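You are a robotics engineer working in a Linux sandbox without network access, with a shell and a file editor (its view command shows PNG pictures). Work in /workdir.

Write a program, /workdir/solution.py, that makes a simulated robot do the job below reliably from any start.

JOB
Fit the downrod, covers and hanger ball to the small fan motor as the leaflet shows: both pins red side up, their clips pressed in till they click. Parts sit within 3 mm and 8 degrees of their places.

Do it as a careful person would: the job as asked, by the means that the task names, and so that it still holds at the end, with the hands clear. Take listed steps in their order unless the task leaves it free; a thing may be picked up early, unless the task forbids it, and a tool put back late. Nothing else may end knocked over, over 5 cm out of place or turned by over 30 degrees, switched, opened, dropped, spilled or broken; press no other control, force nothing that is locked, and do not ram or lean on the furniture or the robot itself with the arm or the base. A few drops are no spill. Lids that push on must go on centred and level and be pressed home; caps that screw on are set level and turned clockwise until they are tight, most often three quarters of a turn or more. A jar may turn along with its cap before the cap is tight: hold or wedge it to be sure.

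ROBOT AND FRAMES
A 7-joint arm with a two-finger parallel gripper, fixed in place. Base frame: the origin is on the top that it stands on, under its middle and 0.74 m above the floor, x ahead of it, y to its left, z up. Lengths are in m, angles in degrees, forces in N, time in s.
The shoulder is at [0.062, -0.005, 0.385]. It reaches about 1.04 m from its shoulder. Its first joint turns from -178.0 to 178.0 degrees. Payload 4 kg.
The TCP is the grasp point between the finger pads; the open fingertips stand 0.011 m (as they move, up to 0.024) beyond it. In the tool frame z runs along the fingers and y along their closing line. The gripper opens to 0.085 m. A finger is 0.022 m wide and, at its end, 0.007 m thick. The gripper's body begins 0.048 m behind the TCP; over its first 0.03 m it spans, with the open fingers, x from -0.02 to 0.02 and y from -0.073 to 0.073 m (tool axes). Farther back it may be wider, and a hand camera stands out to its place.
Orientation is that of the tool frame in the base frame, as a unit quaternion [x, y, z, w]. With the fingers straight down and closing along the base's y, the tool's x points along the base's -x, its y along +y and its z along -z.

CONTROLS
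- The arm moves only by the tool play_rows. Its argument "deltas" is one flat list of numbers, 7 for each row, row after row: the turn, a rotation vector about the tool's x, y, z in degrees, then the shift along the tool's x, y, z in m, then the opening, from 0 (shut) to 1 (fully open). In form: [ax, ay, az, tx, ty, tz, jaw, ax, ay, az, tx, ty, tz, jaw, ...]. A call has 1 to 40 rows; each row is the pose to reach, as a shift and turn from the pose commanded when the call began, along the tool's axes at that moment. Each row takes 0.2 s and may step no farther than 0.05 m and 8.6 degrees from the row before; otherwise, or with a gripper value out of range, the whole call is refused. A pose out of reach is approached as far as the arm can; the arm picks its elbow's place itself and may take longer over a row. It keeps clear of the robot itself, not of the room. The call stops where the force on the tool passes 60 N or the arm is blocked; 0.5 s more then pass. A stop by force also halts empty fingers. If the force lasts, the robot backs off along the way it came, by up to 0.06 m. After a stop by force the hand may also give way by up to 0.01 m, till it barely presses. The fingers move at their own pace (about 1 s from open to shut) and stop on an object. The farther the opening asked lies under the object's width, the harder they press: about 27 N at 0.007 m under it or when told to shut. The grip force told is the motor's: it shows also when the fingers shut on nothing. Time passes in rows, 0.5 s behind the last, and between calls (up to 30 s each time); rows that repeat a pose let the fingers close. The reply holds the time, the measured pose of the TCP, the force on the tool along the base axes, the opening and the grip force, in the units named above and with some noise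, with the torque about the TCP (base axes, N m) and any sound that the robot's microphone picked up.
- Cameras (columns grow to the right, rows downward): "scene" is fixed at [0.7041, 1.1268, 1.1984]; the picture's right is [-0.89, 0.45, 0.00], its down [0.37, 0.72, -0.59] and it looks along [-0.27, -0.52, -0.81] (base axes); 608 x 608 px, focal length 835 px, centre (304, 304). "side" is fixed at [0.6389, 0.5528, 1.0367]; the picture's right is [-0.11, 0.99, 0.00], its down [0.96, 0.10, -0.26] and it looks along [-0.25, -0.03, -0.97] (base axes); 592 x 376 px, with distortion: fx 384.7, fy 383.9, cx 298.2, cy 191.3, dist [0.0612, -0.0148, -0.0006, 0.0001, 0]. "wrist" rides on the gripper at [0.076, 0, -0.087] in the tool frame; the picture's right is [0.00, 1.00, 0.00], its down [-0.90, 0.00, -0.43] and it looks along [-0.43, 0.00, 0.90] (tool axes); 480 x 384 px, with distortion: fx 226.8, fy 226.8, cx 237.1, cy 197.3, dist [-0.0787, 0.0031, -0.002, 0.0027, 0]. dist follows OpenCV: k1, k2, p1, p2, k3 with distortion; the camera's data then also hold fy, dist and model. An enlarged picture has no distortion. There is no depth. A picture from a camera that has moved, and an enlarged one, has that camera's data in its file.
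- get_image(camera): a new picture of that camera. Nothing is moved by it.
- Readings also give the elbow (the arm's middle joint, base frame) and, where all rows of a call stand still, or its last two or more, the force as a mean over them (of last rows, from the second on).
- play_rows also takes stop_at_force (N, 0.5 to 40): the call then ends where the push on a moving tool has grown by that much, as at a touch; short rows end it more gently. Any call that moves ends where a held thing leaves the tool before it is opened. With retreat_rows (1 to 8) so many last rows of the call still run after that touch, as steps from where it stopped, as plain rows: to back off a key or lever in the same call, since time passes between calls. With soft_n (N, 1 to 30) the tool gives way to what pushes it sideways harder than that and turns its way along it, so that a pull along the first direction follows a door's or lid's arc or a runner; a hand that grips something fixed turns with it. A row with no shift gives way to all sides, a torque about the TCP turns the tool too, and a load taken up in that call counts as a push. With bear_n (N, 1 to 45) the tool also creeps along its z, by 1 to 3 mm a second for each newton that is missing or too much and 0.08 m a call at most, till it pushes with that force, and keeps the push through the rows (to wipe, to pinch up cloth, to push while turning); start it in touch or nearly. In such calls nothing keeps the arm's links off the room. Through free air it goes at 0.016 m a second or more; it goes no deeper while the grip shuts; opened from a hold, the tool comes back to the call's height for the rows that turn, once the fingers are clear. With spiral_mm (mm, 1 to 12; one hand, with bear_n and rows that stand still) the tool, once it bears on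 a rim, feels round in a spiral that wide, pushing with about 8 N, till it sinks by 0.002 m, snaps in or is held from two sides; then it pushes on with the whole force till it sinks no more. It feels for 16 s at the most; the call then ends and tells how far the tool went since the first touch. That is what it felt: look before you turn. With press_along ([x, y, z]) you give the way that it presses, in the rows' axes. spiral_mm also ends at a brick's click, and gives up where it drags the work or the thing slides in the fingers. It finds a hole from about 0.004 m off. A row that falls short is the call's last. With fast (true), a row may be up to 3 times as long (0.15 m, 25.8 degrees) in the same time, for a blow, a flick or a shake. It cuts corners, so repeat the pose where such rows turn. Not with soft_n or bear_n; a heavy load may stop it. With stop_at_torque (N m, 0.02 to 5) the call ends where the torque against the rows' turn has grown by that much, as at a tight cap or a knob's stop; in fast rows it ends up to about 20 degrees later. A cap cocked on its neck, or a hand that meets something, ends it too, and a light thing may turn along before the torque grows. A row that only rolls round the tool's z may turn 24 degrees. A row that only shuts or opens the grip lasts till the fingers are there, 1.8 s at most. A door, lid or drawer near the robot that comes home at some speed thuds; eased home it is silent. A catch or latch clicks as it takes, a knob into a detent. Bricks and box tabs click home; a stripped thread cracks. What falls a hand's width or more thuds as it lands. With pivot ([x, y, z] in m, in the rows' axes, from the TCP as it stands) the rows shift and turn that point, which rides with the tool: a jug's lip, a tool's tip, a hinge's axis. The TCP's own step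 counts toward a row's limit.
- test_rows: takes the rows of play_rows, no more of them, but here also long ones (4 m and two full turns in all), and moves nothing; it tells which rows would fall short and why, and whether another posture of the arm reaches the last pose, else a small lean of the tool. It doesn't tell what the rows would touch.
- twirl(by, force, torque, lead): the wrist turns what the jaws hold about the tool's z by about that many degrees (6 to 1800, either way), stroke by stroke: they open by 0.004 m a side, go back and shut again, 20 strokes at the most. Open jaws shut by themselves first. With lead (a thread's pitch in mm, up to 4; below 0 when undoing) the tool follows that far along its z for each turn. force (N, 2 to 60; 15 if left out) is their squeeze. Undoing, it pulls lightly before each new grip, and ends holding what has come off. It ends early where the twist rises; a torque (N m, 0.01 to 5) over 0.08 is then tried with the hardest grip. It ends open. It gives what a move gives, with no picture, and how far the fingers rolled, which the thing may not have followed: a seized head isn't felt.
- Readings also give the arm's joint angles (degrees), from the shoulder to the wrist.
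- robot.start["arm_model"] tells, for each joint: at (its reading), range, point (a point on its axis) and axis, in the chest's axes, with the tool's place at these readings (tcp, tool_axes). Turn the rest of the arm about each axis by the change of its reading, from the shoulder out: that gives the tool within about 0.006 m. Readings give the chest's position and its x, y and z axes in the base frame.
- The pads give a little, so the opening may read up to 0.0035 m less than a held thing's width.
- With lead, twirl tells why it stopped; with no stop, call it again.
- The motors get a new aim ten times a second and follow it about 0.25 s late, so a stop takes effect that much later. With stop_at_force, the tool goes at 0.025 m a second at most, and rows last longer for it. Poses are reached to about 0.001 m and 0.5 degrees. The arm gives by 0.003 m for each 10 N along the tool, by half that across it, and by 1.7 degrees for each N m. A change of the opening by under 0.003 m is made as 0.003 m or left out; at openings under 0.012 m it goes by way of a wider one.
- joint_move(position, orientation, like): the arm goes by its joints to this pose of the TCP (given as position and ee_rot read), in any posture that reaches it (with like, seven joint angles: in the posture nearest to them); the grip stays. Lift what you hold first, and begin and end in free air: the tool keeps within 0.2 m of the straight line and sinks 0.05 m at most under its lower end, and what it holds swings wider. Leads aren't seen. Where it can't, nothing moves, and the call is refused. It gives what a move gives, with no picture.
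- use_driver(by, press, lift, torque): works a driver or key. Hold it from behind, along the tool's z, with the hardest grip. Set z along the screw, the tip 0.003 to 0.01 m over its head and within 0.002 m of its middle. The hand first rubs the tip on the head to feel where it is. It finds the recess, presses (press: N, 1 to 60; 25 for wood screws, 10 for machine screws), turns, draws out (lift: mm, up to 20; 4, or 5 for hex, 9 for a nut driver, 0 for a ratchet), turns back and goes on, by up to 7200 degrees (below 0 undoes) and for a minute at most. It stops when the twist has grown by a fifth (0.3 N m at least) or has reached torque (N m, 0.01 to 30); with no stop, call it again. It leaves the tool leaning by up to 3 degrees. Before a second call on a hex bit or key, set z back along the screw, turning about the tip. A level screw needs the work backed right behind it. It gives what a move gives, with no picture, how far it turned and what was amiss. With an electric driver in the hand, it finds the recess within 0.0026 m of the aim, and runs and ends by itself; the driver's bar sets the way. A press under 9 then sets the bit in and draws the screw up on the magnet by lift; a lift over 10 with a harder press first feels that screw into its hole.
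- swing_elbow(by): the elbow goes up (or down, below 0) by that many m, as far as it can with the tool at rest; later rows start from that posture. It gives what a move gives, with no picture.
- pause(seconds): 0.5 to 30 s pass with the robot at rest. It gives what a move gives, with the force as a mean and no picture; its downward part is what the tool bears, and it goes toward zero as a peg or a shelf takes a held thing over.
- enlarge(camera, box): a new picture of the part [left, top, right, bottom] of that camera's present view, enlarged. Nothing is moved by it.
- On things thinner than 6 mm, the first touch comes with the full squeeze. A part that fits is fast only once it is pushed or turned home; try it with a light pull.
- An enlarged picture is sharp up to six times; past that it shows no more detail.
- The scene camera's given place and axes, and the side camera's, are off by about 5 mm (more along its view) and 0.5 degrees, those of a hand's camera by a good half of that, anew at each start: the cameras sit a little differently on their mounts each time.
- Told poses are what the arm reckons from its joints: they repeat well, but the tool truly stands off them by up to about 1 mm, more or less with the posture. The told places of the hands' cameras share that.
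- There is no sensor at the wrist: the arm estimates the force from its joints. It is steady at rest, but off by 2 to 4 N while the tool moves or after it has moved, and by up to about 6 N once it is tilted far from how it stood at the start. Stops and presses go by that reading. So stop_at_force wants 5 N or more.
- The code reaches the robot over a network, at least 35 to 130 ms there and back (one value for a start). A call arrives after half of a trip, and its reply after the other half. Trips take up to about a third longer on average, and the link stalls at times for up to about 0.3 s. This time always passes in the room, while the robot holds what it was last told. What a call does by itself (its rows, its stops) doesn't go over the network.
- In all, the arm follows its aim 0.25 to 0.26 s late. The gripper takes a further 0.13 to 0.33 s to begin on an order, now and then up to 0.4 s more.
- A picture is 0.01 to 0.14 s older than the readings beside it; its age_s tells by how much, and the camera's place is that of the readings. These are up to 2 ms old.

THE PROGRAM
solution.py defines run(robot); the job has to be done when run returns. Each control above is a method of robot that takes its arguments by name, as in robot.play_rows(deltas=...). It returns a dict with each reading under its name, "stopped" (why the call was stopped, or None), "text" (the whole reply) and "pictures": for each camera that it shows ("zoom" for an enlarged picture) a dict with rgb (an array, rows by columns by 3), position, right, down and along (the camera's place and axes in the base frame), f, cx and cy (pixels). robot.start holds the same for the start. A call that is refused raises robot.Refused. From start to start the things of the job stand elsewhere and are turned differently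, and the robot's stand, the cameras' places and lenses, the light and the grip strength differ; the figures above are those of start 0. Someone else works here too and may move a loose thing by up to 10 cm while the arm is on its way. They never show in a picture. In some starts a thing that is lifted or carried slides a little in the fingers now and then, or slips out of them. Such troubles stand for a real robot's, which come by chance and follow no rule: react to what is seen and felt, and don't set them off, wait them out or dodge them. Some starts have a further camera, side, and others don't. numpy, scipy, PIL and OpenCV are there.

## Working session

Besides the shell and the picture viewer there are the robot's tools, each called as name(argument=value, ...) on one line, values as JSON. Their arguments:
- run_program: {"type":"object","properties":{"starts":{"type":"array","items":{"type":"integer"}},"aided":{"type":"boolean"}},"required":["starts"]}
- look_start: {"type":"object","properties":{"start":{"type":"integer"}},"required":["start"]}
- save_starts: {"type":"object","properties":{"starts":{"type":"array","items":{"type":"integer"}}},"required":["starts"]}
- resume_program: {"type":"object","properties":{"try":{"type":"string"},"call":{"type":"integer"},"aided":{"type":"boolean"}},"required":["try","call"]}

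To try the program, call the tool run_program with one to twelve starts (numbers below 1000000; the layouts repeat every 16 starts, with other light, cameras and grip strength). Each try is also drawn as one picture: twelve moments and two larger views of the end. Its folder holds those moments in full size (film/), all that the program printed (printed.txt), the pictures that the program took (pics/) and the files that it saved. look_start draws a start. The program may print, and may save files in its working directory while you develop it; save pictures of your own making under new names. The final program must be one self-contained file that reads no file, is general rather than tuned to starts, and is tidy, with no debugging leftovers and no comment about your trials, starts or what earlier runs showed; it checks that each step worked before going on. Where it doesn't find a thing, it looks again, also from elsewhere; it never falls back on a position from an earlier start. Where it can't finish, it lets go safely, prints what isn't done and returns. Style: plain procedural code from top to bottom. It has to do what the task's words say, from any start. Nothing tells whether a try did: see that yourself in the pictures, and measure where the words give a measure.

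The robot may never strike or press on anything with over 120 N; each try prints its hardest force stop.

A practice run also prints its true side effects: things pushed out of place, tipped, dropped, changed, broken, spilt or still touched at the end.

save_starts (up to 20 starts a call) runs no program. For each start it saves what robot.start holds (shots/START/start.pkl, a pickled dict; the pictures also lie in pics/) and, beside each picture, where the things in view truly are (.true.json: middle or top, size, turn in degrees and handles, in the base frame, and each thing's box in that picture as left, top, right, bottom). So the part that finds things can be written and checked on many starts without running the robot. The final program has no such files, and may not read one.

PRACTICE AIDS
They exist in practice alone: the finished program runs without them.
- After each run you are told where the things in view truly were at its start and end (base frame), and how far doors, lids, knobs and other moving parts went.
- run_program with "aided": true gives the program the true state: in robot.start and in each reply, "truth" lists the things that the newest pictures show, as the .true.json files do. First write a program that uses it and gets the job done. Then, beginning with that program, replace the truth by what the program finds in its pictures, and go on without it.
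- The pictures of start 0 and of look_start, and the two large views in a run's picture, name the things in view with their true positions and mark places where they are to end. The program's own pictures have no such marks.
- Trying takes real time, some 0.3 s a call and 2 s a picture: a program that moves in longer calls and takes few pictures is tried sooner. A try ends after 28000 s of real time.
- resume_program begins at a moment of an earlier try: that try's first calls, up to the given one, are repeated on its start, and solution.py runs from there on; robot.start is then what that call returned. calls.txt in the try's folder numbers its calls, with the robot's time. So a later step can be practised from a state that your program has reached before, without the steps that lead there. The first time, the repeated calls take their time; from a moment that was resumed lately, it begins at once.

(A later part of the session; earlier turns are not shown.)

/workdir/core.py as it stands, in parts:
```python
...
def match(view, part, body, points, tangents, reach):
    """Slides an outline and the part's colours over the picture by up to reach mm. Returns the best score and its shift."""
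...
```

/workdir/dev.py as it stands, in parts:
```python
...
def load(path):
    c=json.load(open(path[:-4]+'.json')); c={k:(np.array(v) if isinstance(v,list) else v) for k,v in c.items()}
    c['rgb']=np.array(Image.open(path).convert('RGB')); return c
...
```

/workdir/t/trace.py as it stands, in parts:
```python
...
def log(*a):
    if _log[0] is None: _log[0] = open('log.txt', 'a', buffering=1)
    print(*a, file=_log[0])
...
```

```bash
cd /workdir; cat > t/lowsign.py <<'EOF'
import pickle,sys,glob,re,numpy as np
for b in sys.argv[1:]:
  for d in sorted(glob.glob(f'runs/{b}_start*')):
    ids=[]; on=False
    for l in open(d+'/log.txt'):
        if l.startswith('DONE lower clip'): on=True
        m=re.match(r'\s+view (\d+) wrist',l)
        if m and on: ids.append(int(m[1]))
    by={}
    for n in ids[::2]:
        try: dd=pickle.load(open(f'{d}/view{n:03d}.pkl','rb'))
        except: continue
        tr=dd['truth'] or []; R=dd['things']['board'][0][:3,:3]
        p=[t for t in tr if t['name']=='cross pin' and abs(t['centre'][2]-.107)<.003]; c=[t for t in tr if 'clip' in t['name'] and abs(t['centre'][2]-.115)<.008]
        if p and c:
            e=1000*(np.array(c[0]['centre'])-p[0]['centre'])@R; by.setdefault(p[0]['tilt']//4*4,[]).append([e[1]-e[0]*np.radians((p[0]['yaw']-np.degrees(np.arctan2(R[1,0],R[0,0]))+180)%360-180),e[2]])
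    if len(by)>1 or (by and max(by)>0): print(d[5:].replace('_start',' '),{k:np.round(np.mean(v,0),1).tolist() for k,v in sorted(by.items())})
EOF
python3 -m t.lowsign 025 026 027 030 031 032 033 2>&1 | sed 's/, / /g' | cut -c1-200; python3 -m t.slide 026_start192 ball | cut -c1-150;  python3 -m t.slide 033_start242 ball | cut -c1-150; python3 -m t.slide 026_start196 upper_pin | cut -c1-170; python3 -m t.slide 026_start189 upper_pin | cut -c1-170
```

```text
025 182 {0: [3.6 10.1] 4: [2.1 11.0] 8: [2.1 11.0]}
025 184 {0: [3.2 10.0] 40: [9.6 6.0] 44: [9.6 5.0] 48: [9.6 4.0] 52: [9.9 4.0] 56: [10.6 3.0] 60: [11.0 2.0]}
025 185 {0: [4.0 10.2] 4: [4.2 10.0]}
026 192 {0: [2.7 10.5] 4: [4.0 10.0] 8: [4.6 10.0]}
030 175 {0: [3.0 10.2] 4: [1.9 11.0] 12: [0.2 11.4] 16: [-0.0 11.2]}
030 212 {0: [3.5 10.0] 4: [4.6 10.0] 12: [6.4 9.0]}
030 215 {0: [3.1 10.0] 4: [4.0 10.0] 12: [6.0 9.0]}
030 220 {0: [3.3 10.1] 4: [4.6 10.0] 12: [6.1 9.1] 16: [6.0 9.0] 28: [8.1 8.0] 60: [11.0 2.0]}
030 222 {0: [3.0 10.0] 4: [2.0 11.0]}
031 220 {0: [3.5 10.2] 4: [2.8 11.0]}
031 224 {0: [2.9 10.2] 8: [1.0 11.0]}
031 226 {0: [3.4 10.3] 4: [3.7 10.0]}
031 227 {0: [2.9 10.1] 4: [2.5 11.0] 12: [0.7 11.0]}
032 229 {0: [2.9 10.0] 48: [11.0 4.0]}
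032 230 {0: [3.5 10.1] 4: [2.5 12.0] 12: [-0.2 11.0]}
032 233 {0: [3.0 10.3] 12: [6.0 9.0]}
032 234 {0: [3.4 10.2] 12: [6.0 9.6] 16: [6.6 9.2] 20: [7.5 9.0] 32: [8.4 7.7] 44: [9.8 5.3] 48: [10.0 4.9]}
032 235 {0: [2.9 10.1] 12: [0.0 11.0]}
033 240 {0: [3.0 10.0] 4: [4.0 10.0]}
033 242 {0: [3.8 10.0] 4: [4.0 10.0]}
033 243 {0: [3.5 10.0] 4: [4.2 10.0] 8: [4.3 10.0]}
033 245 {0: [3.5 10.0] 4: [4.2 10.0]}
 | pin [0.5 0.8 250.1] [-3.0 -0.2] s55.2 Tp[-0.5 -0.5 106.9]
#492 p[-1.9 -0.1 299.8] a[11.5 -12.5] F[-0.4 -0.6 0.7] 
#493 p[-1.7 -0.3 248.8] a[11.5 -12.5] F[0.5 1.3 3.0]  | pin [1.6 0.4 194.7] [-1.2 0.7] s-0.1 Tp[-0.5 -0.5 106.9]
 | pin [-0.1 -0.4 250.4] [-0.9 0.2] s55.4 Tp[0.4 -1.7 106.9]
#458 p[-0.6 -0.8 299.3] a[178.5 0.6] F[0.7 -1.6 0.2] 
#459 p[-0.9 -1.1 277.3] a[178.5 0.6] F[-0.7 0.8 -0.4] STOP | pin [-0.3 0.6 223.6] [-1.3 -0.7] s28.6 Tp[0.4 -1.7 106.9]
#463 p[-0.3 -0.7 280.4] a[178.5 0.5] F[0.9 -1.0 -1.3]  | pin [0.2 0.5 226.6] [-1.3 -0.6] s31.6 Tp[0.4 -1.7 106.9]
#467 p[-0.2 -0.7 280.2] a[178.6 -0.2] F[-0.0 0.4 -0.5] 
#468 p[1.3 -1.3 280.1] a[178.6 -0.2] F[-0.7 0.5 -2.2] 
#469 p[0.0 -1.1 276.6] a[178.6 -0.5] F[0.8 -1.2 0.7] STOP | pin [0.7 0.9 223.2] [-1.3 0.5] s28.2 Tp[0.4 -1.7 106.9]
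#473 p[1.4 -1.0 280.0] a[178.6 -0.6] F[1.0 -0.5 1.1] 
#474 p[0.0 -1.3 279.6] a[178.6 -0.5] F[1.3 0.3 0.5] 
#475 p[-0.1 -2.0 248.5] a[178.6 -0.5] F[0.7 -1.2 -0.1]  | pin [-0.5 0.0 194.9] [-1.4 0.4] s-0.1 Tp[0.4 -1.7 106.9]
 | pin [64.7 -2.5 226.7] [-2.6 -0.0] s48.3 Tp[48.7 -2.0 226.9] Tb[-0.1 -1.3 219.9]
#492 p[77.0 -3.3 244.5] a[-1.9 10.0] F[-0.4 -1.3 -1.5] 
#493 p[70.3 -3.3 246.1] a[-2.0 9.8] F[0.6 0.1 -1.4]  | pin [54.4 -2.9 227.1] [-2.0 0.5] s39.1 Tp[38.8 -2.0 226.9] Tb[-0.1 -1.3 219.9]
#499 p[61.8 -3.4 246.6] a[-2.0 9.8] F[1.7 -0.6 -2.3]  | pin [44.8 -2.4 225.7] [-2.1 0.0] s29.4 Tp[30.3 -2.0 226.9] Tb[-0.1 -1.3 219.9]
#505 p[53.7 -3.4 246.3] a[-2.0 9.8] F[1.1 -0.7 -1.3]  | pin [35.9 -1.9 224.7] [-2.1 0.1] s21.2 Tp[21.8 -2.0 226.9] Tb[-0.1 -1.3 219.9]
#511 p[46.3 -2.8 246.2] a[-2.0 9.8] F[1.7 0.1 -1.4]  | pin [27.2 -1.6 223.9] [-2.2 0.8] s12.5 Tp[14.0 -2.7 226.9] Tb[-0.1 -2.7 219.9]
#517 p[38.4 -2.7 245.6] a[-2.0 9.9] F[2.0 -0.1 -1.2]  | pin [20.1 -0.5 223.7] [-2.6 0.7] s5.2 Tp[6.3 -2.0 226.9] Tb[-0.1 -1.3 219.9]
#523 p[31.5 -3.5 245.8] a[-2.0 9.8] F[1.5 -0.1 -1.2]  | pin [12.8 -1.2 223.1] [-2.8 -1.0] s-1.6 Tp[-0.1 -2.7 226.9] Tb[-0.1 -2.7 219.9]
 | pin [65.4 -2.7 226.4] [-1.6 0.5] s49.3 Tp[50.0 -1.1 226.8] Tb[1.2 -0.6 219.8]
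#547 p[79.8 -5.8 246.6] a[-3.4 10.4] F[0.5 2.2 0.3] 
#548 p[71.7 -5.1 246.5] a[-3.4 10.4] F[0.8 1.3 1.9]  | pin [54.2 -3.2 225.7] [-3.8 0.5] s38.9 Tp[39.4 -1.8 225.8] Tb[1.2 -0.6 219.8]
#554 p[63.4 -5.1 246.9] a[-3.4 10.4] F[1.3 2.5 0.7]  | pin [46.0 -2.7 225.4] [-3.9 0.3] s36.0 Tp[30.9 -1.9 226.8] Tb[-3.8 -1.4 219.8]
#560 p[68.0 -5.4 246.3] a[-3.4 10.4] F[1.3 1.2 -0.2] 
#561 p[67.9 -5.7 247.2] a[-3.4 10.3] F[1.5 1.4 0.1] 
#562 p[59.0 -5.2 246.8] a[-3.4 10.7] F[2.8 1.7 0.5]  | pin [41.8 -2.8 226.0] [-3.9 0.3] s28.0 Tp[26.6 -1.9 226.8] Tb[-0.3 -0.6 219.8]
#568 p[50.7 -5.7 247.0] a[-3.4 10.7] F[1.5 1.4 0.7]  | pin [34.3 -3.6 226.7] [-4.2 0.6] s21.0 Tp[18.1 -1.9 226.8] Tb[-1.0 -1.3 219.8]
#574 p[43.8 -5.0 247.0] a[-3.4 10.6] F[3.3 2.5 0.6]  | pin [27.2 -3.3 226.7] [-4.8 0.5] s18.1 Tp[11.1 -2.0 226.8] Tb[-4.5 -0.6 219.8]
#580 p[48.7 -4.9 246.8] a[-3.4 10.8] F[0.5 1.5 0.6] 
#581 p[48.5 -5.1 247.3] a[-3.4 10.7] F[0.5 1.1 -1.2] 
#582 p[38.4 -5.4 247.4] a[-3.4 10.6] F[3.2 2.1 -0.3]  | pin [21.8 -2.8 226.2] [-5.7 0.1] s7.2 Tp[6.1 -1.3 226.8] Tb[-0.3 -0.6 219.8]
#588 p[30.5 -4.8 247.1] a[-3.4 10.7] F[1.5 1.5 0.6]  | pin [12.3 -2.6 225.4] [-4.8 0.1] s-0.3 Tp[-2.4 -1.3 226.8] Tb[-2.4 -1.3 219.8]
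```

```bash
cd /workdir; ls; wc -l src/*; cat build.sh
```

```text
__pycache__
build.sh
core.py
dev.py
e1.py
edit.py
lg.py
lib0.py
mont.py
ov.py
pics
resume.txt
runs
shots
sl.sh
solution.py
src
src_015
src_016
src_017
src_019
src_025
src_026
src_027
src_029
src_030
src_031
src_032
src_033
src_v1
src_v2
start0
stress.json
sv.py
t
tab.py
v
   108 src/a_head.py
   136 src/b_shapes.py
    88 src/b_shapes2.py
   283 src/c_vision.py
   422 src/d_arm.py
   275 src/e_plan.py
    93 src/f_kit.py
   250 src/g_find.py
   897 src/h_fit.py
  2552 total
#!/bin/bash
# build.sh [test.py]: concatenates src into solution.py (with dev tracing and a test's run() if given); always refreshes core.py
cd /workdir; cat src/*.py > core.py
if [ -n "$1" ]; then cat core.py t/trace.py $1 > solution.py; else cp core.py solution.py; fi
python3 -m py_compile solution.py
```

```bash
cd /workdir; cat src/h_fit.py
```

```text
# ---------------------------------------------------------------- places on the motor

# In the leaflet's order: what each part goes on, and its seat in that part's frame.
SEATS = {"rod": ("motor", (0, 0, 91)), "lower pin": ("motor", (SLEEVE, 0, LOWER_HOLE)),
         "lower clip": ("lower pin", -PIN_HOLE * X - CLIP_PIVOT), "cover": ("rod", (0, 0, -9)), "ring": ("cover", (0, 0, 62)),
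         "canopy": ("cover", (0, 0, 72)), "ball": ("rod", (0, 0, 104)), "upper pin": ("ball", (SLEEVE, 0, BALL_HOLE)),
         "upper clip": ("upper pin", -PIN_HOLE * X - CLIP_PIVOT)}
# Parts that are lined up with the motor however their hosts have turned, and the point of the host that they go by.
SQUARE_WITH_MOTOR = {"ball": (0, 0, 136), "upper pin": (0, 0, BALL_HOLE),
                     "lower clip": (-PIN_HOLE, 0, 0), "upper clip": (-PIN_HOLE, 0, 0)}
# How far from its seat a part is halted to be lined up, and from where on it has entered its way there.
HALTS = dict(rod=(62, 46, 40, 35), pin=(58, 51, 48.5, 46), clip=(24, 21, 18, 15.3), cover=(185, 168, 163, 112),
             ring=(120, 104, 36, 30), canopy=(110, 94, 24, 19), ball=(72, 60, 55, 51))
ENTRY = dict(rod=32, pin=42, clip=12, cover=160, ring=99, canopy=89, ball=48)
# The point of a part to look at while it is fitted, and how much round it.
FOCUS = dict(rod=((0, 0, 10), 110), pin=((-30, 0, 0), 90), clip=((0, 3, 12), 55), cover=((0, 0, 45), 150),
             ring=((0, 0, 0), 100), canopy=((0, 0, 20), 150), ball=((0, 0, 15), 100))
# How far a fitted part may have shifted since it was last seen.
PLAY = dict(rod=(0.2, 0.2, 0.2, 0.6, 0.6, 1), pin=(0.8, 0.3, 0.3, 2.5, 0.6, 0.6), clip=(1, 1, 1.5, 3, 3, 4),
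            cover=(0.6, 0.6, 0.5, 0.6, 0.6, 1), ring=(0.6, 0.6, 1, 1, 1, 1), canopy=(0.8, 0.8, 1, 1, 1, 1),
            ball=(0.8, 0.8, 0.3, 0.5, 0.5, 0.7))
IN_THE_FINGERS = np.array([1.5, 0.4, 1.5, 1.5, 3, 1.5])


def way_out(name):
    """The direction, in the part's frame, from which it is pushed to its seat."""
    return X if kind(name) == "pin" else Z


def seat_of(name, short=0.0):
    """Where a part is to end, or so far short of that."""
    host, place = SEATS[name]
    T = things[host]["T"]
    if name in SQUARE_WITH_MOTOR:
        point, motor = SQUARE_WITH_MOTOR[name], things["motor"]["T"]
        T = shift(carry(T, point) - carry(motor, point)) @ motor
    return T @ shift(place + short * way_out(name))


def off_seat(name):
    return inverse(seat_of(name)) @ pose_of(name)


def misfit(name):
    """How far a part is short of its seat, how far beside the way to it, and by how much it is turned."""
    D = off_seat(name)
    short = float(D[:3, 3] @ way_out(name))
    angle = angle_between(D[:3, 2], Z) if things[name]["shape"].get("plain") else apart(D, np.eye(4))[1]
    return short, float(np.linalg.norm(D[:3, 3] - short * way_out(name))), angle


def roll_of(name):
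    """How far a pin or a clip is turned about the pin's axis."""
    return heading(off_seat(name)[1:3, 1])


def yaw_of(name):
    """How far a part is turned about the vertical."""
    return heading(off_seat(name)[:3, 0])


def is_seated(name):
    short, beside, angle = misfit(name)
    return np.hypot(short, beside) < 2.5 and angle < (4 if name in ("rod", "ball") else 6)


def is_entered(name):
    """Whether the part is so far on its way that it can only be moved along it."""
    short, beside, _ = misfit(name)
    return -10 < short < ENTRY[kind(name)] and beside < 12


def lies_in_hole(name):
    """Whether this is a pin so far in that it can only slide and roll."""
    return kind(name) == "pin" and is_entered(name) and misfit(name)[0] < 30


def stands_in_pin(name):
    """Whether this is a clip that has been let go with its leg in the pin's hole, however the pin has rolled."""
    if kind(name) != "clip" or things[name]["held"] or things[name].get("lost"):
        return False
    *aside, along = carry(inverse(off_seat(name)), CLIP_PIVOT)
    return np.hypot(*aside) < 4 and 3 < along < 14


def stands_askew(name):
    """Whether a clip is out of line with its pin, and it is still worth trying to square it. Once clicked it can't turn."""
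    thing = things[name]
    if not stands_in_pin(name) or "clicked" in thing:
        return False
    return thing.get("upset") or angle_between(off_seat(name)[:3, 0], X) > 5.5 + thing.get("squared", 0)


def needs_pin_set(name):
    """Whether the pin has to be set right for this clip: it is not home, or it has rolled aside with the clip.

    The lower pin is out of sight later on, so it is left with the least roll."""
    thing, pin = things[name], SEATS[name][0]
    if not stands_in_pin(name):
        return not is_done(pin)
    most = 20 if "clicked" not in thing else 2.5 if pin == "lower pin" else 5.5
    return (misfit(pin)[0] > 2 or abs(roll_of(name)) > most) and thing.get("righted", 0) < 3


def is_done(name):
    thing = things[name]
    return not thing["held"] and not thing.get("lost") and ("clicked" in thing if kind(name) == "clip" else is_seated(name))


# ---------------------------------------------------------------- watching the part at hand

def hosts_of(name):
    """The fitted parts to measure along with this one, each allowed its play, and the motor if it is near."""
    host = SEATS[name][0]
    free = [n for n in (host, "ball" if name == "upper clip" else "rod") if n not in ("motor", name)]
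    for n in free:
        doubt(things[n], PLAY[kind(n)])
    return list(dict.fromkeys(free)), ["motor"] if name in ("rod", "lower pin", "lower clip", "cover") else []


def doubt_grip(body, way, spread):
    return doubt(body, spread, inverse(body["T"]) @ shift(way["pinch"]))


def rolled_guesses(name):
    """Ways in which a pin may lie in its hole."""
    thing, short = things[name], misfit(name)[0]
    frame = inverse(tool_now()) if thing["held"] else np.eye(4)
    poses = [frame @ seat_of(name, s) @ turn(X, roll) for s in {0, 6, 3 * round(short / 3)} for roll in range(0, 360, 15)]
    return [doubt(dict(T=T, shape=thing["shape"], held=thing["held"]), [3, 0.5, 0.5, 8, 1, 1]) for T in poses]


def standing_guesses(name, rolls):
    """Ways in which a clip may stand in its pin's hole. Its straight leg alone would pass for a clip seen edge-on."""
    yaws, play = ((0,), 3) if "clicked" in things[name] else (range(-30, 31, 15), 10)
    poses = [seat_of(name, 0.5) @ turned_about(turn(Z, yaw), CLIP_PIVOT, turn(X, roll)) for roll in rolls for yaw in yaws]
    return [doubt(dict(things[name], T=T), [1, 1, 1, 8, 3, play], shift(CLIP_PIVOT)) for T in poses]


def slid_guesses(name):
    """Ways in which the held part may have slid down or swung between the pads, or been squared up by them."""
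    thing = things[name]
    pinch, down, starts = thing["way"]["pinch"], unit(-tool_now()[2, :3] * [1, 0, 1]), [thing["T"]]
    if kind(name) == "pin":
        face = max((side * thing["T"][:3, k] for k in (1, 2) for side in (1, -1)), key=lambda normal: normal[1])
        squared = turned_about(thing["T"], pinch, aligning(face, Y))
        starts = [squared, thing["T"]] if angle_between(face, Y) > 4 else [squared]
    poses = [shift(length * down) @ turned_about(T, pinch, turn(Y, angle))
             for T, angle, length in product(starts, range(-36, 37, 9), (0, 5, 10, 15))]
    return [doubt_grip(dict(T=T, shape=thing["shape"], held=True), thing["way"], 2 * IN_THE_FINGERS) for T in poses]


def finds_it_slid(name, gain):
    """Looks whether quite another pose of the held part agrees better by so much, and if so takes note of that."""
    thing = things[name]
    views = both_cameras(middle_of(name), frame_size(thing["shape"]) + 30)
    before = best_fit(views, [thing], [thing], bystanders(), (0,))[0]
    quality, _, body = likeliest(views, name, rolled_guesses(name) if lies_in_hole(name) else slid_guesses(name))
    if quality < max(SEEN, before + gain):
        return False
    thing.update(T=body["T"], anchor=body["T"], quality=0.0)
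    return True


def sees_load(name, free=(), fixed=(), wider=0.0):
    """Measures how the held part sits in the fingers, together with the given things. Returns whether it is seen.

    The wrist camera alone tells little of a part's place between the pads: it only corrects what both cameras saw last."""
    thing, (point, size) = things[name], FOCUS[kind(name)]
    free_pin = kind(name) == "pin" and not is_entered(name)
    for again in (True, False):
        views = both_cameras(carry(pose_of(name), point), size + wider)
        wrist, scene = (share_in_sight(view, name) for view in views)
        if wrist + scene < 0.2:
            return True
        from_both = scene > (0.35 if free_pin else 0.2)
        slack = 1.0 if from_both else 0.1 if free_pin or kind(name) == "clip" else 0.4
        thing["T"] = thing["T" if from_both else "anchor"]
        doubt_grip(thing, thing["way"], IN_THE_FINGERS * [slack, 1, slack, 1, slack, 1])
        quality = observe(views, [name, *free], fixed)
        edge_on = kind(name) == "clip" and not from_both
        gain = 0.1 if free_pin and not from_both else 0.04
        if quality > max(0.7, thing["quality"] - 0.07) or edge_on or not (again and finds_it_slid(name, gain)):
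            break
    thing.update(quality=quality, anchor=thing["T" if from_both else "anchor"])
    return quality > SEEN


def look_at_load(name, wider=0.0):
    """Measures the held part against what it is to go on."""
    if not sees_load(name, *hosts_of(name), wider):
        raise Trouble(f"the {name} is not seen in the fingers")


def has_slid(name):
    """Whether the part sits in the fingers too differently from the grip that was planned."""
    way = things[name]["way"]
    distance, angle = apart(*(T @ shift(way["pinch"]) for T in (way["T"], inverse(things[name]["T"]))))
    return distance > 3 or angle > 6


def follow_motor():
    """Measures whether the motor has slid on the board, by the lowest part that shows, and moves all on it along."""
    stack = ["motor"] + [n for n in SEATS if is_entered(n) and not things[n]["held"] and not things[n].get("lost")]
    lead, height = ("ball", 220) if "ball" in stack else ("rod", 215) if "cover" in stack else ("motor", 105)
    before = doubt_resting(things[lead], [2, 2, 0.02, 0.01, 0.01, 0.7 if lead == "motor" else 0.05])["T"]
    observe(both_cameras(carry(things["motor"]["T"], height * Z), 90), [lead])
    slid = things[lead]["T"] @ inverse(before)
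    for name in stack:
        things[name]["T"] = slid @ (before if name == lead else things[name]["T"])


def sees_in_place(name):
    """Measures a part that rests on the motor against what it rests on. Returns whether it is seen."""
    thing, spread = things[name], 3 * np.array(PLAY[kind(name)])
    views = both_cameras(middle_of(name), frame_size(thing["shape"]) + 25)
    if lies_in_hole(name) and (before := best_fit(views, [doubt(thing, spread)], [thing], bystanders(), (0,))[0]) < 0.75:
        quality, _, body = likeliest(views, name, rolled_guesses(name))
        if quality > before + 0.06:
            thing["T"] = body["T"]
    free, fixed = hosts_of(name)
    doubt(thing, spread)
    thing["quality"] = observe(views, [name, *free], fixed)
    return thing["quality"] > SEEN


def sees_standing(name, views):
    """Measures how a clip stands in its pin, which is also the best measure of the pin's roll. Returns whether it does."""
    thing, pin = things[name], SEATS[name][0]
    quality, _, body = likeliest(views, name, standing_guesses(name, range(-12, 13, 6)))
    if quality < 0.8:
        quality, _, body = likeliest(views, name, standing_guesses(name, range(-110, 111, 10)))
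    thing.update(T=body["T"], lost=quality < 0.7)
    if not stands_in_pin(name):
        return False
    things[pin].update(T=things[pin]["T"] @ turn(X, roll_of(name) - roll_of(pin) + (0 if "clicked" in thing else 5)), lost=False)
    free, fixed = hosts_of(name)
    doubt(thing, PLAY["clip"], shift(CLIP_PIVOT))
    thing["quality"] = observe(views, [name, *free], fixed)
    return stands_in_pin(name)


def look_at_resting(name):
    thing = things[name]
    if is_entered(name):
        sees_in_place(name)
    else:
        tilt = 4 if kind(name) == "pin" else 2
        doubt_resting(thing, [1, 1, 0.7, 2, 2, 2] if kind(name) == "clip" else [2, 2, 1, tilt, tilt, 3])
        thing["quality"] = observe(both_cameras(middle_of(name), frame_size(thing["shape"])), [name])
    if thing["quality"] < SEEN:
        thing["lost"] = True
        raise Trouble(f"the {name} is not seen where it was")


def inspect_pin(name):
    """Looks down on a pin in its hole for how far it is in and where its red face points."""
    look_from(carry(things[name]["T"], 5.5 * X), heading(seat_of(name)[:3, 0]), 0, 200)
    follow_motor()
    quality, _, body = likeliest(both_cameras(middle_of(name), 110), name, rolled_guesses(name))
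    things[name].update(T=body["T"], lost=quality < SEEN)


def inspect_clip(name):
    """Looks at a clip that should stand in its pin: face-on and, if that leaves open how it is turned, from the side.

    One that has clicked can't have left its pin, nor that its hole."""
    (pin, place), clicked, views = SEATS[name], "clicked" in things[name], []
    for azimuth, lean in (0, 25), (65, 15), (-65, 15):
        look_from(carry(seat_of(name), 20 * Z), heading(-seat_of(name)[:3, 0]) + azimuth, lean, 190)
        follow_motor()
        views = both_cameras(carry(seat_of(name), 18 * Z), 100) + views
        if sees_standing(name, views) and (clicked or len(views) > 2 or share_in_sight(views[1], name) > 0.4):
            return
    things[name]["lost"] = True
    inspect_pin(pin)
    things[pin]["lost"] &= not clicked
    things[name].update(T=things[pin]["T"] @ shift(place), lost=not clicked)


def look_at_fitted(name):
    """Measures a part that has been let go on the motor, if need be from other sides; if it is not there, it is lost."""
    thing, short = things[name], misfit(name)[0]
    sunk = shift(-short * seat_of(name)[:3, 2]) @ thing["T"]
    guesses = [thing["T"]] if kind(name) == "pin" or short < 1 else [sunk, thing["T"]]
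    for azimuth in (None, 0, 90, -90):
        if azimuth is not None:
            look_from(middle_of(name), outward(middle_of(name)) + azimuth, -5, 260)
        for thing["T"] in guesses:
            thing["lost"] = not sees_in_place(name)
            if not thing["lost"]:
                return
    if lies_in_hole(name):
        inspect_pin(name)


# ---------------------------------------------------------------- taking and laying down

def steer(name, pose, **how):
    """Moves the held part from where it is seen to be to the pose."""
    return glide(pose @ inverse(pose_of(name)) @ rig["aim"], **how)


def withdraw(distance=50.0):
    """Takes the open hand away by the clearest of a few straight ways."""
    back, closing = -rig["aim"][:3, 2], rig["aim"][:3, 1]

    def room(way):
        poses = [shift(way * h) @ tool_now() for h in (3, 7, 12, 20, 30, distance)]
        return sum(min(hand_room(T, rig["width"], ["table"]), 4) for T in poses) - 100 * (not in_reach(poses[-1], 3))
< truncated lines 311-538 >
..., pace=1.5):
    """Pushes the held part on till it is so far short of its seat. Returns whether it met that force first."""
    way = seat_of(name)[:3, :3] @ way_out(name)
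    return glide(shift(way * (short - misfit(name)[0])) @ rig["aim"], pace=pace, stop_at_force=force)


def is_shown(name, tools, joints):
    """Whether the scene camera sees the held part with the tool at the first of these poses, and it can go through them all."""
    points = hand_points(rig["width"])
    if joints is None or not in_reach(tools[0], 3) or any(clearance(carry(T, points)) < 3 for T in steps_through(tools, 8)):
        return False
    view = dict(make_view(rig["cameras"]["scene"], "scene"), tool=tools[0], links=links(joints, 14))
    return share_in_sight(view, name) > 0.45


def shows_clip(name, stations):
    tools = [seat_of(name) @ shift(station) @ inverse(things[name]["T"]) for station in stations]
    return can_stand(tools[0], 4) and is_shown(name, tools, postures(tools[0], rig["joints"])[0])


def show_pin(name):
    """Where the hand hides the held pin from the scene camera, turns it aside for a look and back again."""
    start, head, back = rig["aim"], pose_of(name)[:3, 3], shift(6 * seat_of(name)[:3, 0])
    for yaw in (0, 25, -25, 40, -40, 55, -55):
        aside = back @ turned_about(start, head, turn(Z, yaw))
        joints = settle_near(aside, rig["joints"])
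        if is_shown(name, [aside, start], joints) and not (yaw and beyond_range(joints, 4).any()):
            if yaw:
                glide(aside, pace=3)
                look_at_load(name, wider=30)
                glide(start, pace=3)
            return


def stations_of(name):
    """Where the part is halted on its way in, from its seat.

    A clip is first held where both cameras see it, the ball where it doesn't hide the rod from the wrist camera."""
    halts, tool = [short * way_out(name) for short in HALTS[kind(name)]], inverse(things[name]["T"])
    if name == "ball":
        beside = halts[0] - 45 * unit(tool[:3, 0] * [1, 1, 0])
        return [beside, *halts] if can_stand(seat_of(name) @ shift(beside) @ tool, 10) else halts
    if kind(name) != "clip":
        return halts
    beside = np.array([-30.0, 0, 44])
    farther = (0, 0, 40), (-40, 0, 0), (-30, -40, 40), (-40, 0, 60), (-80, -40, 40)
    ways = [[beside]] + [[beside + step, beside] for step in farther]
    return next((way for way in ways if shows_clip(name, way)), ways[0]) + halts


def bring_in(name):
    """Carries the held part to its way in and along that till it is about to enter. Returns False if it slides on the way."""
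    stations = stations_of(name)
    travel(seat_of(name) @ shift(stations[0]) @ inverse(things[name]["T"]))
    follow_motor()
    if kind(name) == "pin":
        show_pin(name)
    for here, onward in zip(stations, stations[1:]):
        look_at_load(name, wider=2 * np.linalg.norm(np.cross(here, way_out(name))))
        if has_slid(name) and not is_entered(name):
            return False
        if steer(name, seat_of(name) @ shift(onward), pace=3, stop_at_force=8):
            break
    return True


def roll_by(pin, degrees):
    """Turns the hand about the axis of the pin's hole."""
    head, axis, angles = pose_of(pin)[:3, 3], seat_of(pin)[:3, 0], np.linspace(0, degrees, 2 + int(abs(degrees) / 10))[1:]
    glide(*[turned_about(rig["aim"], head, turn(axis, angle)) for angle in angles], pace=1, stop_at_force=8)


def roll_upright(name):
    """Rolls the held pin in its hole till it stands as this grip is to leave it."""
    for _ in range(4):
        look_at_load(name)
        roll = roll_of(name) - things[name]["way"]["roll"]
        if abs(roll) < 1.5:
            return
        roll_by(name, -np.clip(0.95 * roll, -90, 90))


def slide_home(name):
    """Pushes the part to its seat; where it catches on an edge, eases it back and tries a little to the side.

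    A pin goes in short strokes, since one that has caught pushes the motor along."""
    end, caught, tries, stood = things[name]["way"]["short"], np.inf, 0, things["motor"]["T"]
    length, beyond, slack = (8, 1.2, 2) if kind(name) == "pin" else (200, 0.6, 3.5)
    for _ in range(40):
        left = misfit(name)[0]
        target = max(end - beyond, caught - length / 2 if left > caught else left - length)
        stopped = push(name, target, min(7 + tries / 2, 10))
        if kind(name) == "pin":
            follow_motor()
        look_at_load(name)
        left = misfit(name)[0]
        blocked = stopped or left > target + slack
        if left < end + slack + (3.5 if blocked else -0.8):
            return
        if blocked:
            push(name, left + (3 if stopped else 5), 15)
            if left < caught - 2:
                if kind(name) != "pin":
                    look_at_load(name)
                    steer(name, seat_of(name, misfit(name)[0]), pace=1, stop_at_force=12)
                line, tries = rig["aim"][:3, 3], 0
            steps, axes = sidesteps(name, 0.5 if kind(name) == "pin" and left < 40 else 0.9), seat_of(name)[:3, :3]
            if tries == len(steps) or apart(stood, things["motor"]["T"])[0] > 15:
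                break
            aside = ((line - rig["aim"][:3, 3]) @ axes + steps[tries]) * (1 - way_out(name))
            glide(shift(axes @ aside) @ rig["aim"], pace=1)
            caught, tries = left, tries + 1
    raise Trouble(f"the {name} does not slide home")


def find_hole(name):
    """Sinks the clip's straight leg into the pin's hole."""
    for aside in sidesteps(name, 0.6)[:6]:
        push(name, min(misfit(name)[0], 5), 6, pace=0.8)
        look_at_load(name)
        short, beside, _ = misfit(name)
        if short < 8 and beside < 2.2:
            return
        if short < 11.5 or abs(roll_of(SEATS[name][0])) > 10:
            break
        push(name, HALTS["clip"][-2], 15)
        look_at_load(name)
        steer(name, seat_of(name, HALTS["clip"][-1]) @ shift(aside), pace=3, stop_at_force=8)
    raise Trouble(f"the {name} does not find the pin's hole")


def press_down(name, line, down, length):
    """Presses a clip in small steps, the tool going through a point and so far beyond it. Returns whether it was heard to snap.

    Under load the arm yields to the side, and under mere fingertips the rod tips away; each step makes up for that."""
    bias, rig["heard"], line = rig["force"], "", line - seat_of(name)[:3, 3]
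    for _ in range(50):
        off = seat_of(name)[:3, 3] + line - tool_now()[:3, 3]
        if "snap" in rig["heard"] or np.linalg.norm(rig["force"] - bias) > 33 or -off @ down > length:
            break
        aside = off - down * (off @ down)
        step = 1.2 if held() or np.linalg.norm(aside) < 1.5 else 0.0
        glide(shift(0.85 * aside + step * down) @ rig["aim"], pace=0.7)
        if not held() and "snap" not in rig["heard"]:
            follow_motor()
    if "snap" in rig["heard"]:
        things[name].update(clicked=True, righted=0)
    return "clicked" in things[name]


def to_hole(name):
    """The level step that would bring a clip's tip to where it belongs, and draw the pin fully home."""
    seat = seat_of(name) @ shift(-max(0.3, misfit(SEATS[name][0])[0]), 0, 0)
    return -seat[:3, :2] @ (inverse(seat) @ pose_of(name))[:2, 3]


def best_reach(name, ways):
    """The best of these ways for the empty hand to come to a clip in its pin; a tight one only if there is no other."""
    goal = goals_for(name, 30)[0]
    for slack in (0, 1, 2, 3):
        for _, way in cheapest(ways, lambda way: way["cost"] + cost_of_fitting(name, dict(way, slack=slack), goal, {}), 8):
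            return way
    raise Trouble(f"there is no way to reach the {name}")


def reach_for_clip(name, way, point, last):
    """Brings the empty fingers down to so high over a clip in its pin, lined up on this point of it.

    Returns where the tool would touch it."""
    def on_clip():
        return shift(carry(pose_of(name), point) - carry(seat_of(name), point)) @ seat_of(name) @ way["T"]

    ready_jaws(way["opening"])
    travel(shift(0, 0, 35) @ on_clip())
    for height, pace in (14, 2), (last, 0.8):
        follow_motor()
        glide(shift(0, 0, height) @ on_clip() @ inverse(tool_now()) @ rig["aim"], pace=pace, stop_at_force=8)
    return on_clip()[:3, 3]


def press_from_above(name):
    """Presses a clip that stands in its pin home with the fingertips, straight towards the pin's axis, or it would topple.

    A narrow gap between them keeps the loop from swivelling, but at the top of the rod it would drag that aside."""
    _, aside, up = carry(off_seat(name), CLIP_TOP) - CLIP_PIVOT
    slant, gap = -heading((up, aside)), 4.5 if name == "lower clip" else 0.0
    way, down = best_reach(name, fingertip_presses(slant, gap)), -(seat_of(name) @ turn(X, slant))[:3, 2]
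    snapped = press_down(name, reach_for_clip(name, way, CLIP_PIVOT, 3), down, 7)
    glide(shift(-12 * down) @ rig["tool"], pace=3)
    withdraw(40)
    if not snapped:
        things[name]["upset"] = True
        raise Trouble(f"the {name} did not click")


def square_up(name):
    """Shuts the fingers on the loop of a clip that stands askew in its pin, and turns it into line."""
    thing, yaw = things[name], yaw_of(name)
    thing.update(squared=thing.get("squared", 0) + 1, upset=False)
    square = best_reach(name, loop_pinches())
    way = best_reach(name, [dict(square, T=turn(Z, a) @ square["T"], cost=20 * abs(a - yaw), yaw=a)
                            for a in np.linspace(yaw, 0, 6)])
    reach_for_clip(name, way, 24 * Z, 0)
    set_jaws(0)
    glide(turned_about(rig["aim"], carry(thing["T"], 24 * Z), turn(Z, -way["yaw"])), pace=1, dwell=3, stop_at_force=8)
    thing.update(T=inverse(tool_now()) @ seat_of(name, misfit(name)[0]), held=True, gripped=rig["width"])
    let_go(name)


def right_pin(name):
    """Takes a clip's pin by its head and sets it right. A clip that stands in it goes along."""
    thing, pin, goes_along = things[name], SEATS[name][0], stands_in_pin(name)
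    free_hand()
    before = things[pin]["T"]
    thing["righted"] = thing.get("righted", 0) + goes_along
    fetch(pin)
    fit_held(pin)
    if goes_along:
        thing["T"] = things[pin]["T"] @ inverse(before) @ thing["T"]


def click_home(name):
    """Presses the held clip into its pin and, if that has rolled the pin, rolls it back."""
    pin, centring, down = SEATS[name][0], to_hole(name), -seat_of(name)[:3, 2]
    unloaded, line = shift(centring) @ rig["aim"], tool_now()[:3, 3] + centring
    press_down(name, line, down, misfit(name)[0] + 4.5)
    glide(shift(down * ((tool_now()[:3, 3] - line) @ down + 0.3)) @ unloaded, pace=1.5)
    off = line - tool_now()[:3, 3]
    glide(shift(off - down * (off @ down)) @ rig["aim"], pace=0.7)
    for _ in range(3):
        if not sees_in_place(pin) or abs(roll_of(pin)) < 3.5:
            break
        roll_by(pin, -np.clip(0.9 * roll_of(pin), -5, 5))


def set_clip(name):
    """Puts the held clip into its pin. It is left standing there if the grip can't press it home, or it slides up the pads."""
    thing = things[name]
    find_hole(name)
    if thing["way"]["short"] == 0:
        click_home(name)
    thing["T"] = inverse(tool_now()) @ seat_of(name, 0 if "clicked" in thing else 1.2)


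def fit_held(name):
    """Fits the part that is held, lets go and looks at it. Does nothing more if it slides on its way there."""
    if not is_entered(name):
        if not bring_in(name):
            return
    elif kind(name) == "pin":
        roll_upright(name)
    else:
        look_at_load(name)
        steer(name, seat_of(name, misfit(name)[0] + 0.5), pace=3, stop_at_force=8)
    if kind(name) == "clip":
        set_clip(name)
    else:
        slide_home(name)
    let_go(name)
    if kind(name) != "clip":
        look_at_fitted(name)


def back_off(name):
    """Gets the hand away from the work. A part that would stay where it is on its way in is left there."""
    if not held():
        return withdraw()
    short, beside, _ = misfit(name)
    if is_entered(name) and dict(clip="clicked" in things[name], pin=short < 22).get(kind(name), True):
        let_go(name)
    elif beside < 12 and short < HALTS[kind(name)][0]:
        push(name, HALTS[kind(name)][0], 15)


def free_hand():
    """Lets go of what is held, if anything: where it is, or else on the board."""
    if held():
        back_off(held())
    if held():
        put_aside(held())


def recover(name):
    """After trouble, backs off and looks at what may have been upset. A clip is kept in the fingers."""
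    back_off(held() or name)
    if held() and kind(held()) != "clip":
        put_aside(held())
    if kind(name) != "clip":
        if not held() and is_entered(name):
            look_at_fitted(name)
    elif not held() and np.linalg.norm(off_seat(name)[:3, 3]) < 25:
        inspect_clip(name)
    elif lies_in_hole(SEATS[name][0]):
        inspect_pin(SEATS[name][0])


def work_on(name):
    """Does what the part, or for a clip its pin, needs next. Returns False if it needs nothing more."""
    if kind(name) == "clip" and needs_pin_set(name):
        right_pin(name)
    elif stands_askew(name):
        square_up(name)
    elif is_done(name):
        return False
    elif stands_in_pin(name):
        press_from_above(name)
    else:
        fetch(name)
        fit_held(name)
    if stands_in_pin(name):
        inspect_clip(name)
    return True


def fit_part(name):
    """Works on the part till it is seen to be fitted; tries anew when something goes wrong."""
    troubled = False
    for _ in range(18):
        try:
            if troubled:
                recover(name)
            troubled = False
            if not work_on(name):
                return
        except Impasse:
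            if held() or not is_done(name):
                raise
            return
        except Trouble as trouble:
            print(f"Trying again: {trouble}.")
            troubled = True
    if held() or not is_done(name):
        raise Impasse(f"the {name} could not be fitted")


def survey():
    """Finds the kit, measures the cameras on it and finds the parts."""
    find_kit()
    calibrate()
    over(230, -50)
    calibrate_scene_camera()
    for name in ("lower clip", "upper clip"):
        things[name] = estimate(holder_poses(name)[0], PLAY["clip"], SHAPES["clip"])
    search(["cover", "canopy", "rod", "ball", "ring", "lower pin", "upper pin"])


def run(robot):
    set_up(robot)
    left = list(SEATS)
    try:
        survey()
        while left:
            fit_part(left[0])
            if not is_seated(name := left.pop(0)):
                print(f"The {name} is in, but does not seem to stand square.")
    except (Trouble, robot.Refused) as trouble:
        print(f"Stopped: {trouble}. Not fitted: {', '.join(left)}.")
    with suppress(Trouble, robot.Refused):
        free_hand()
        glide(raised(rig["aim"], 60), stop_at_force=15)
```

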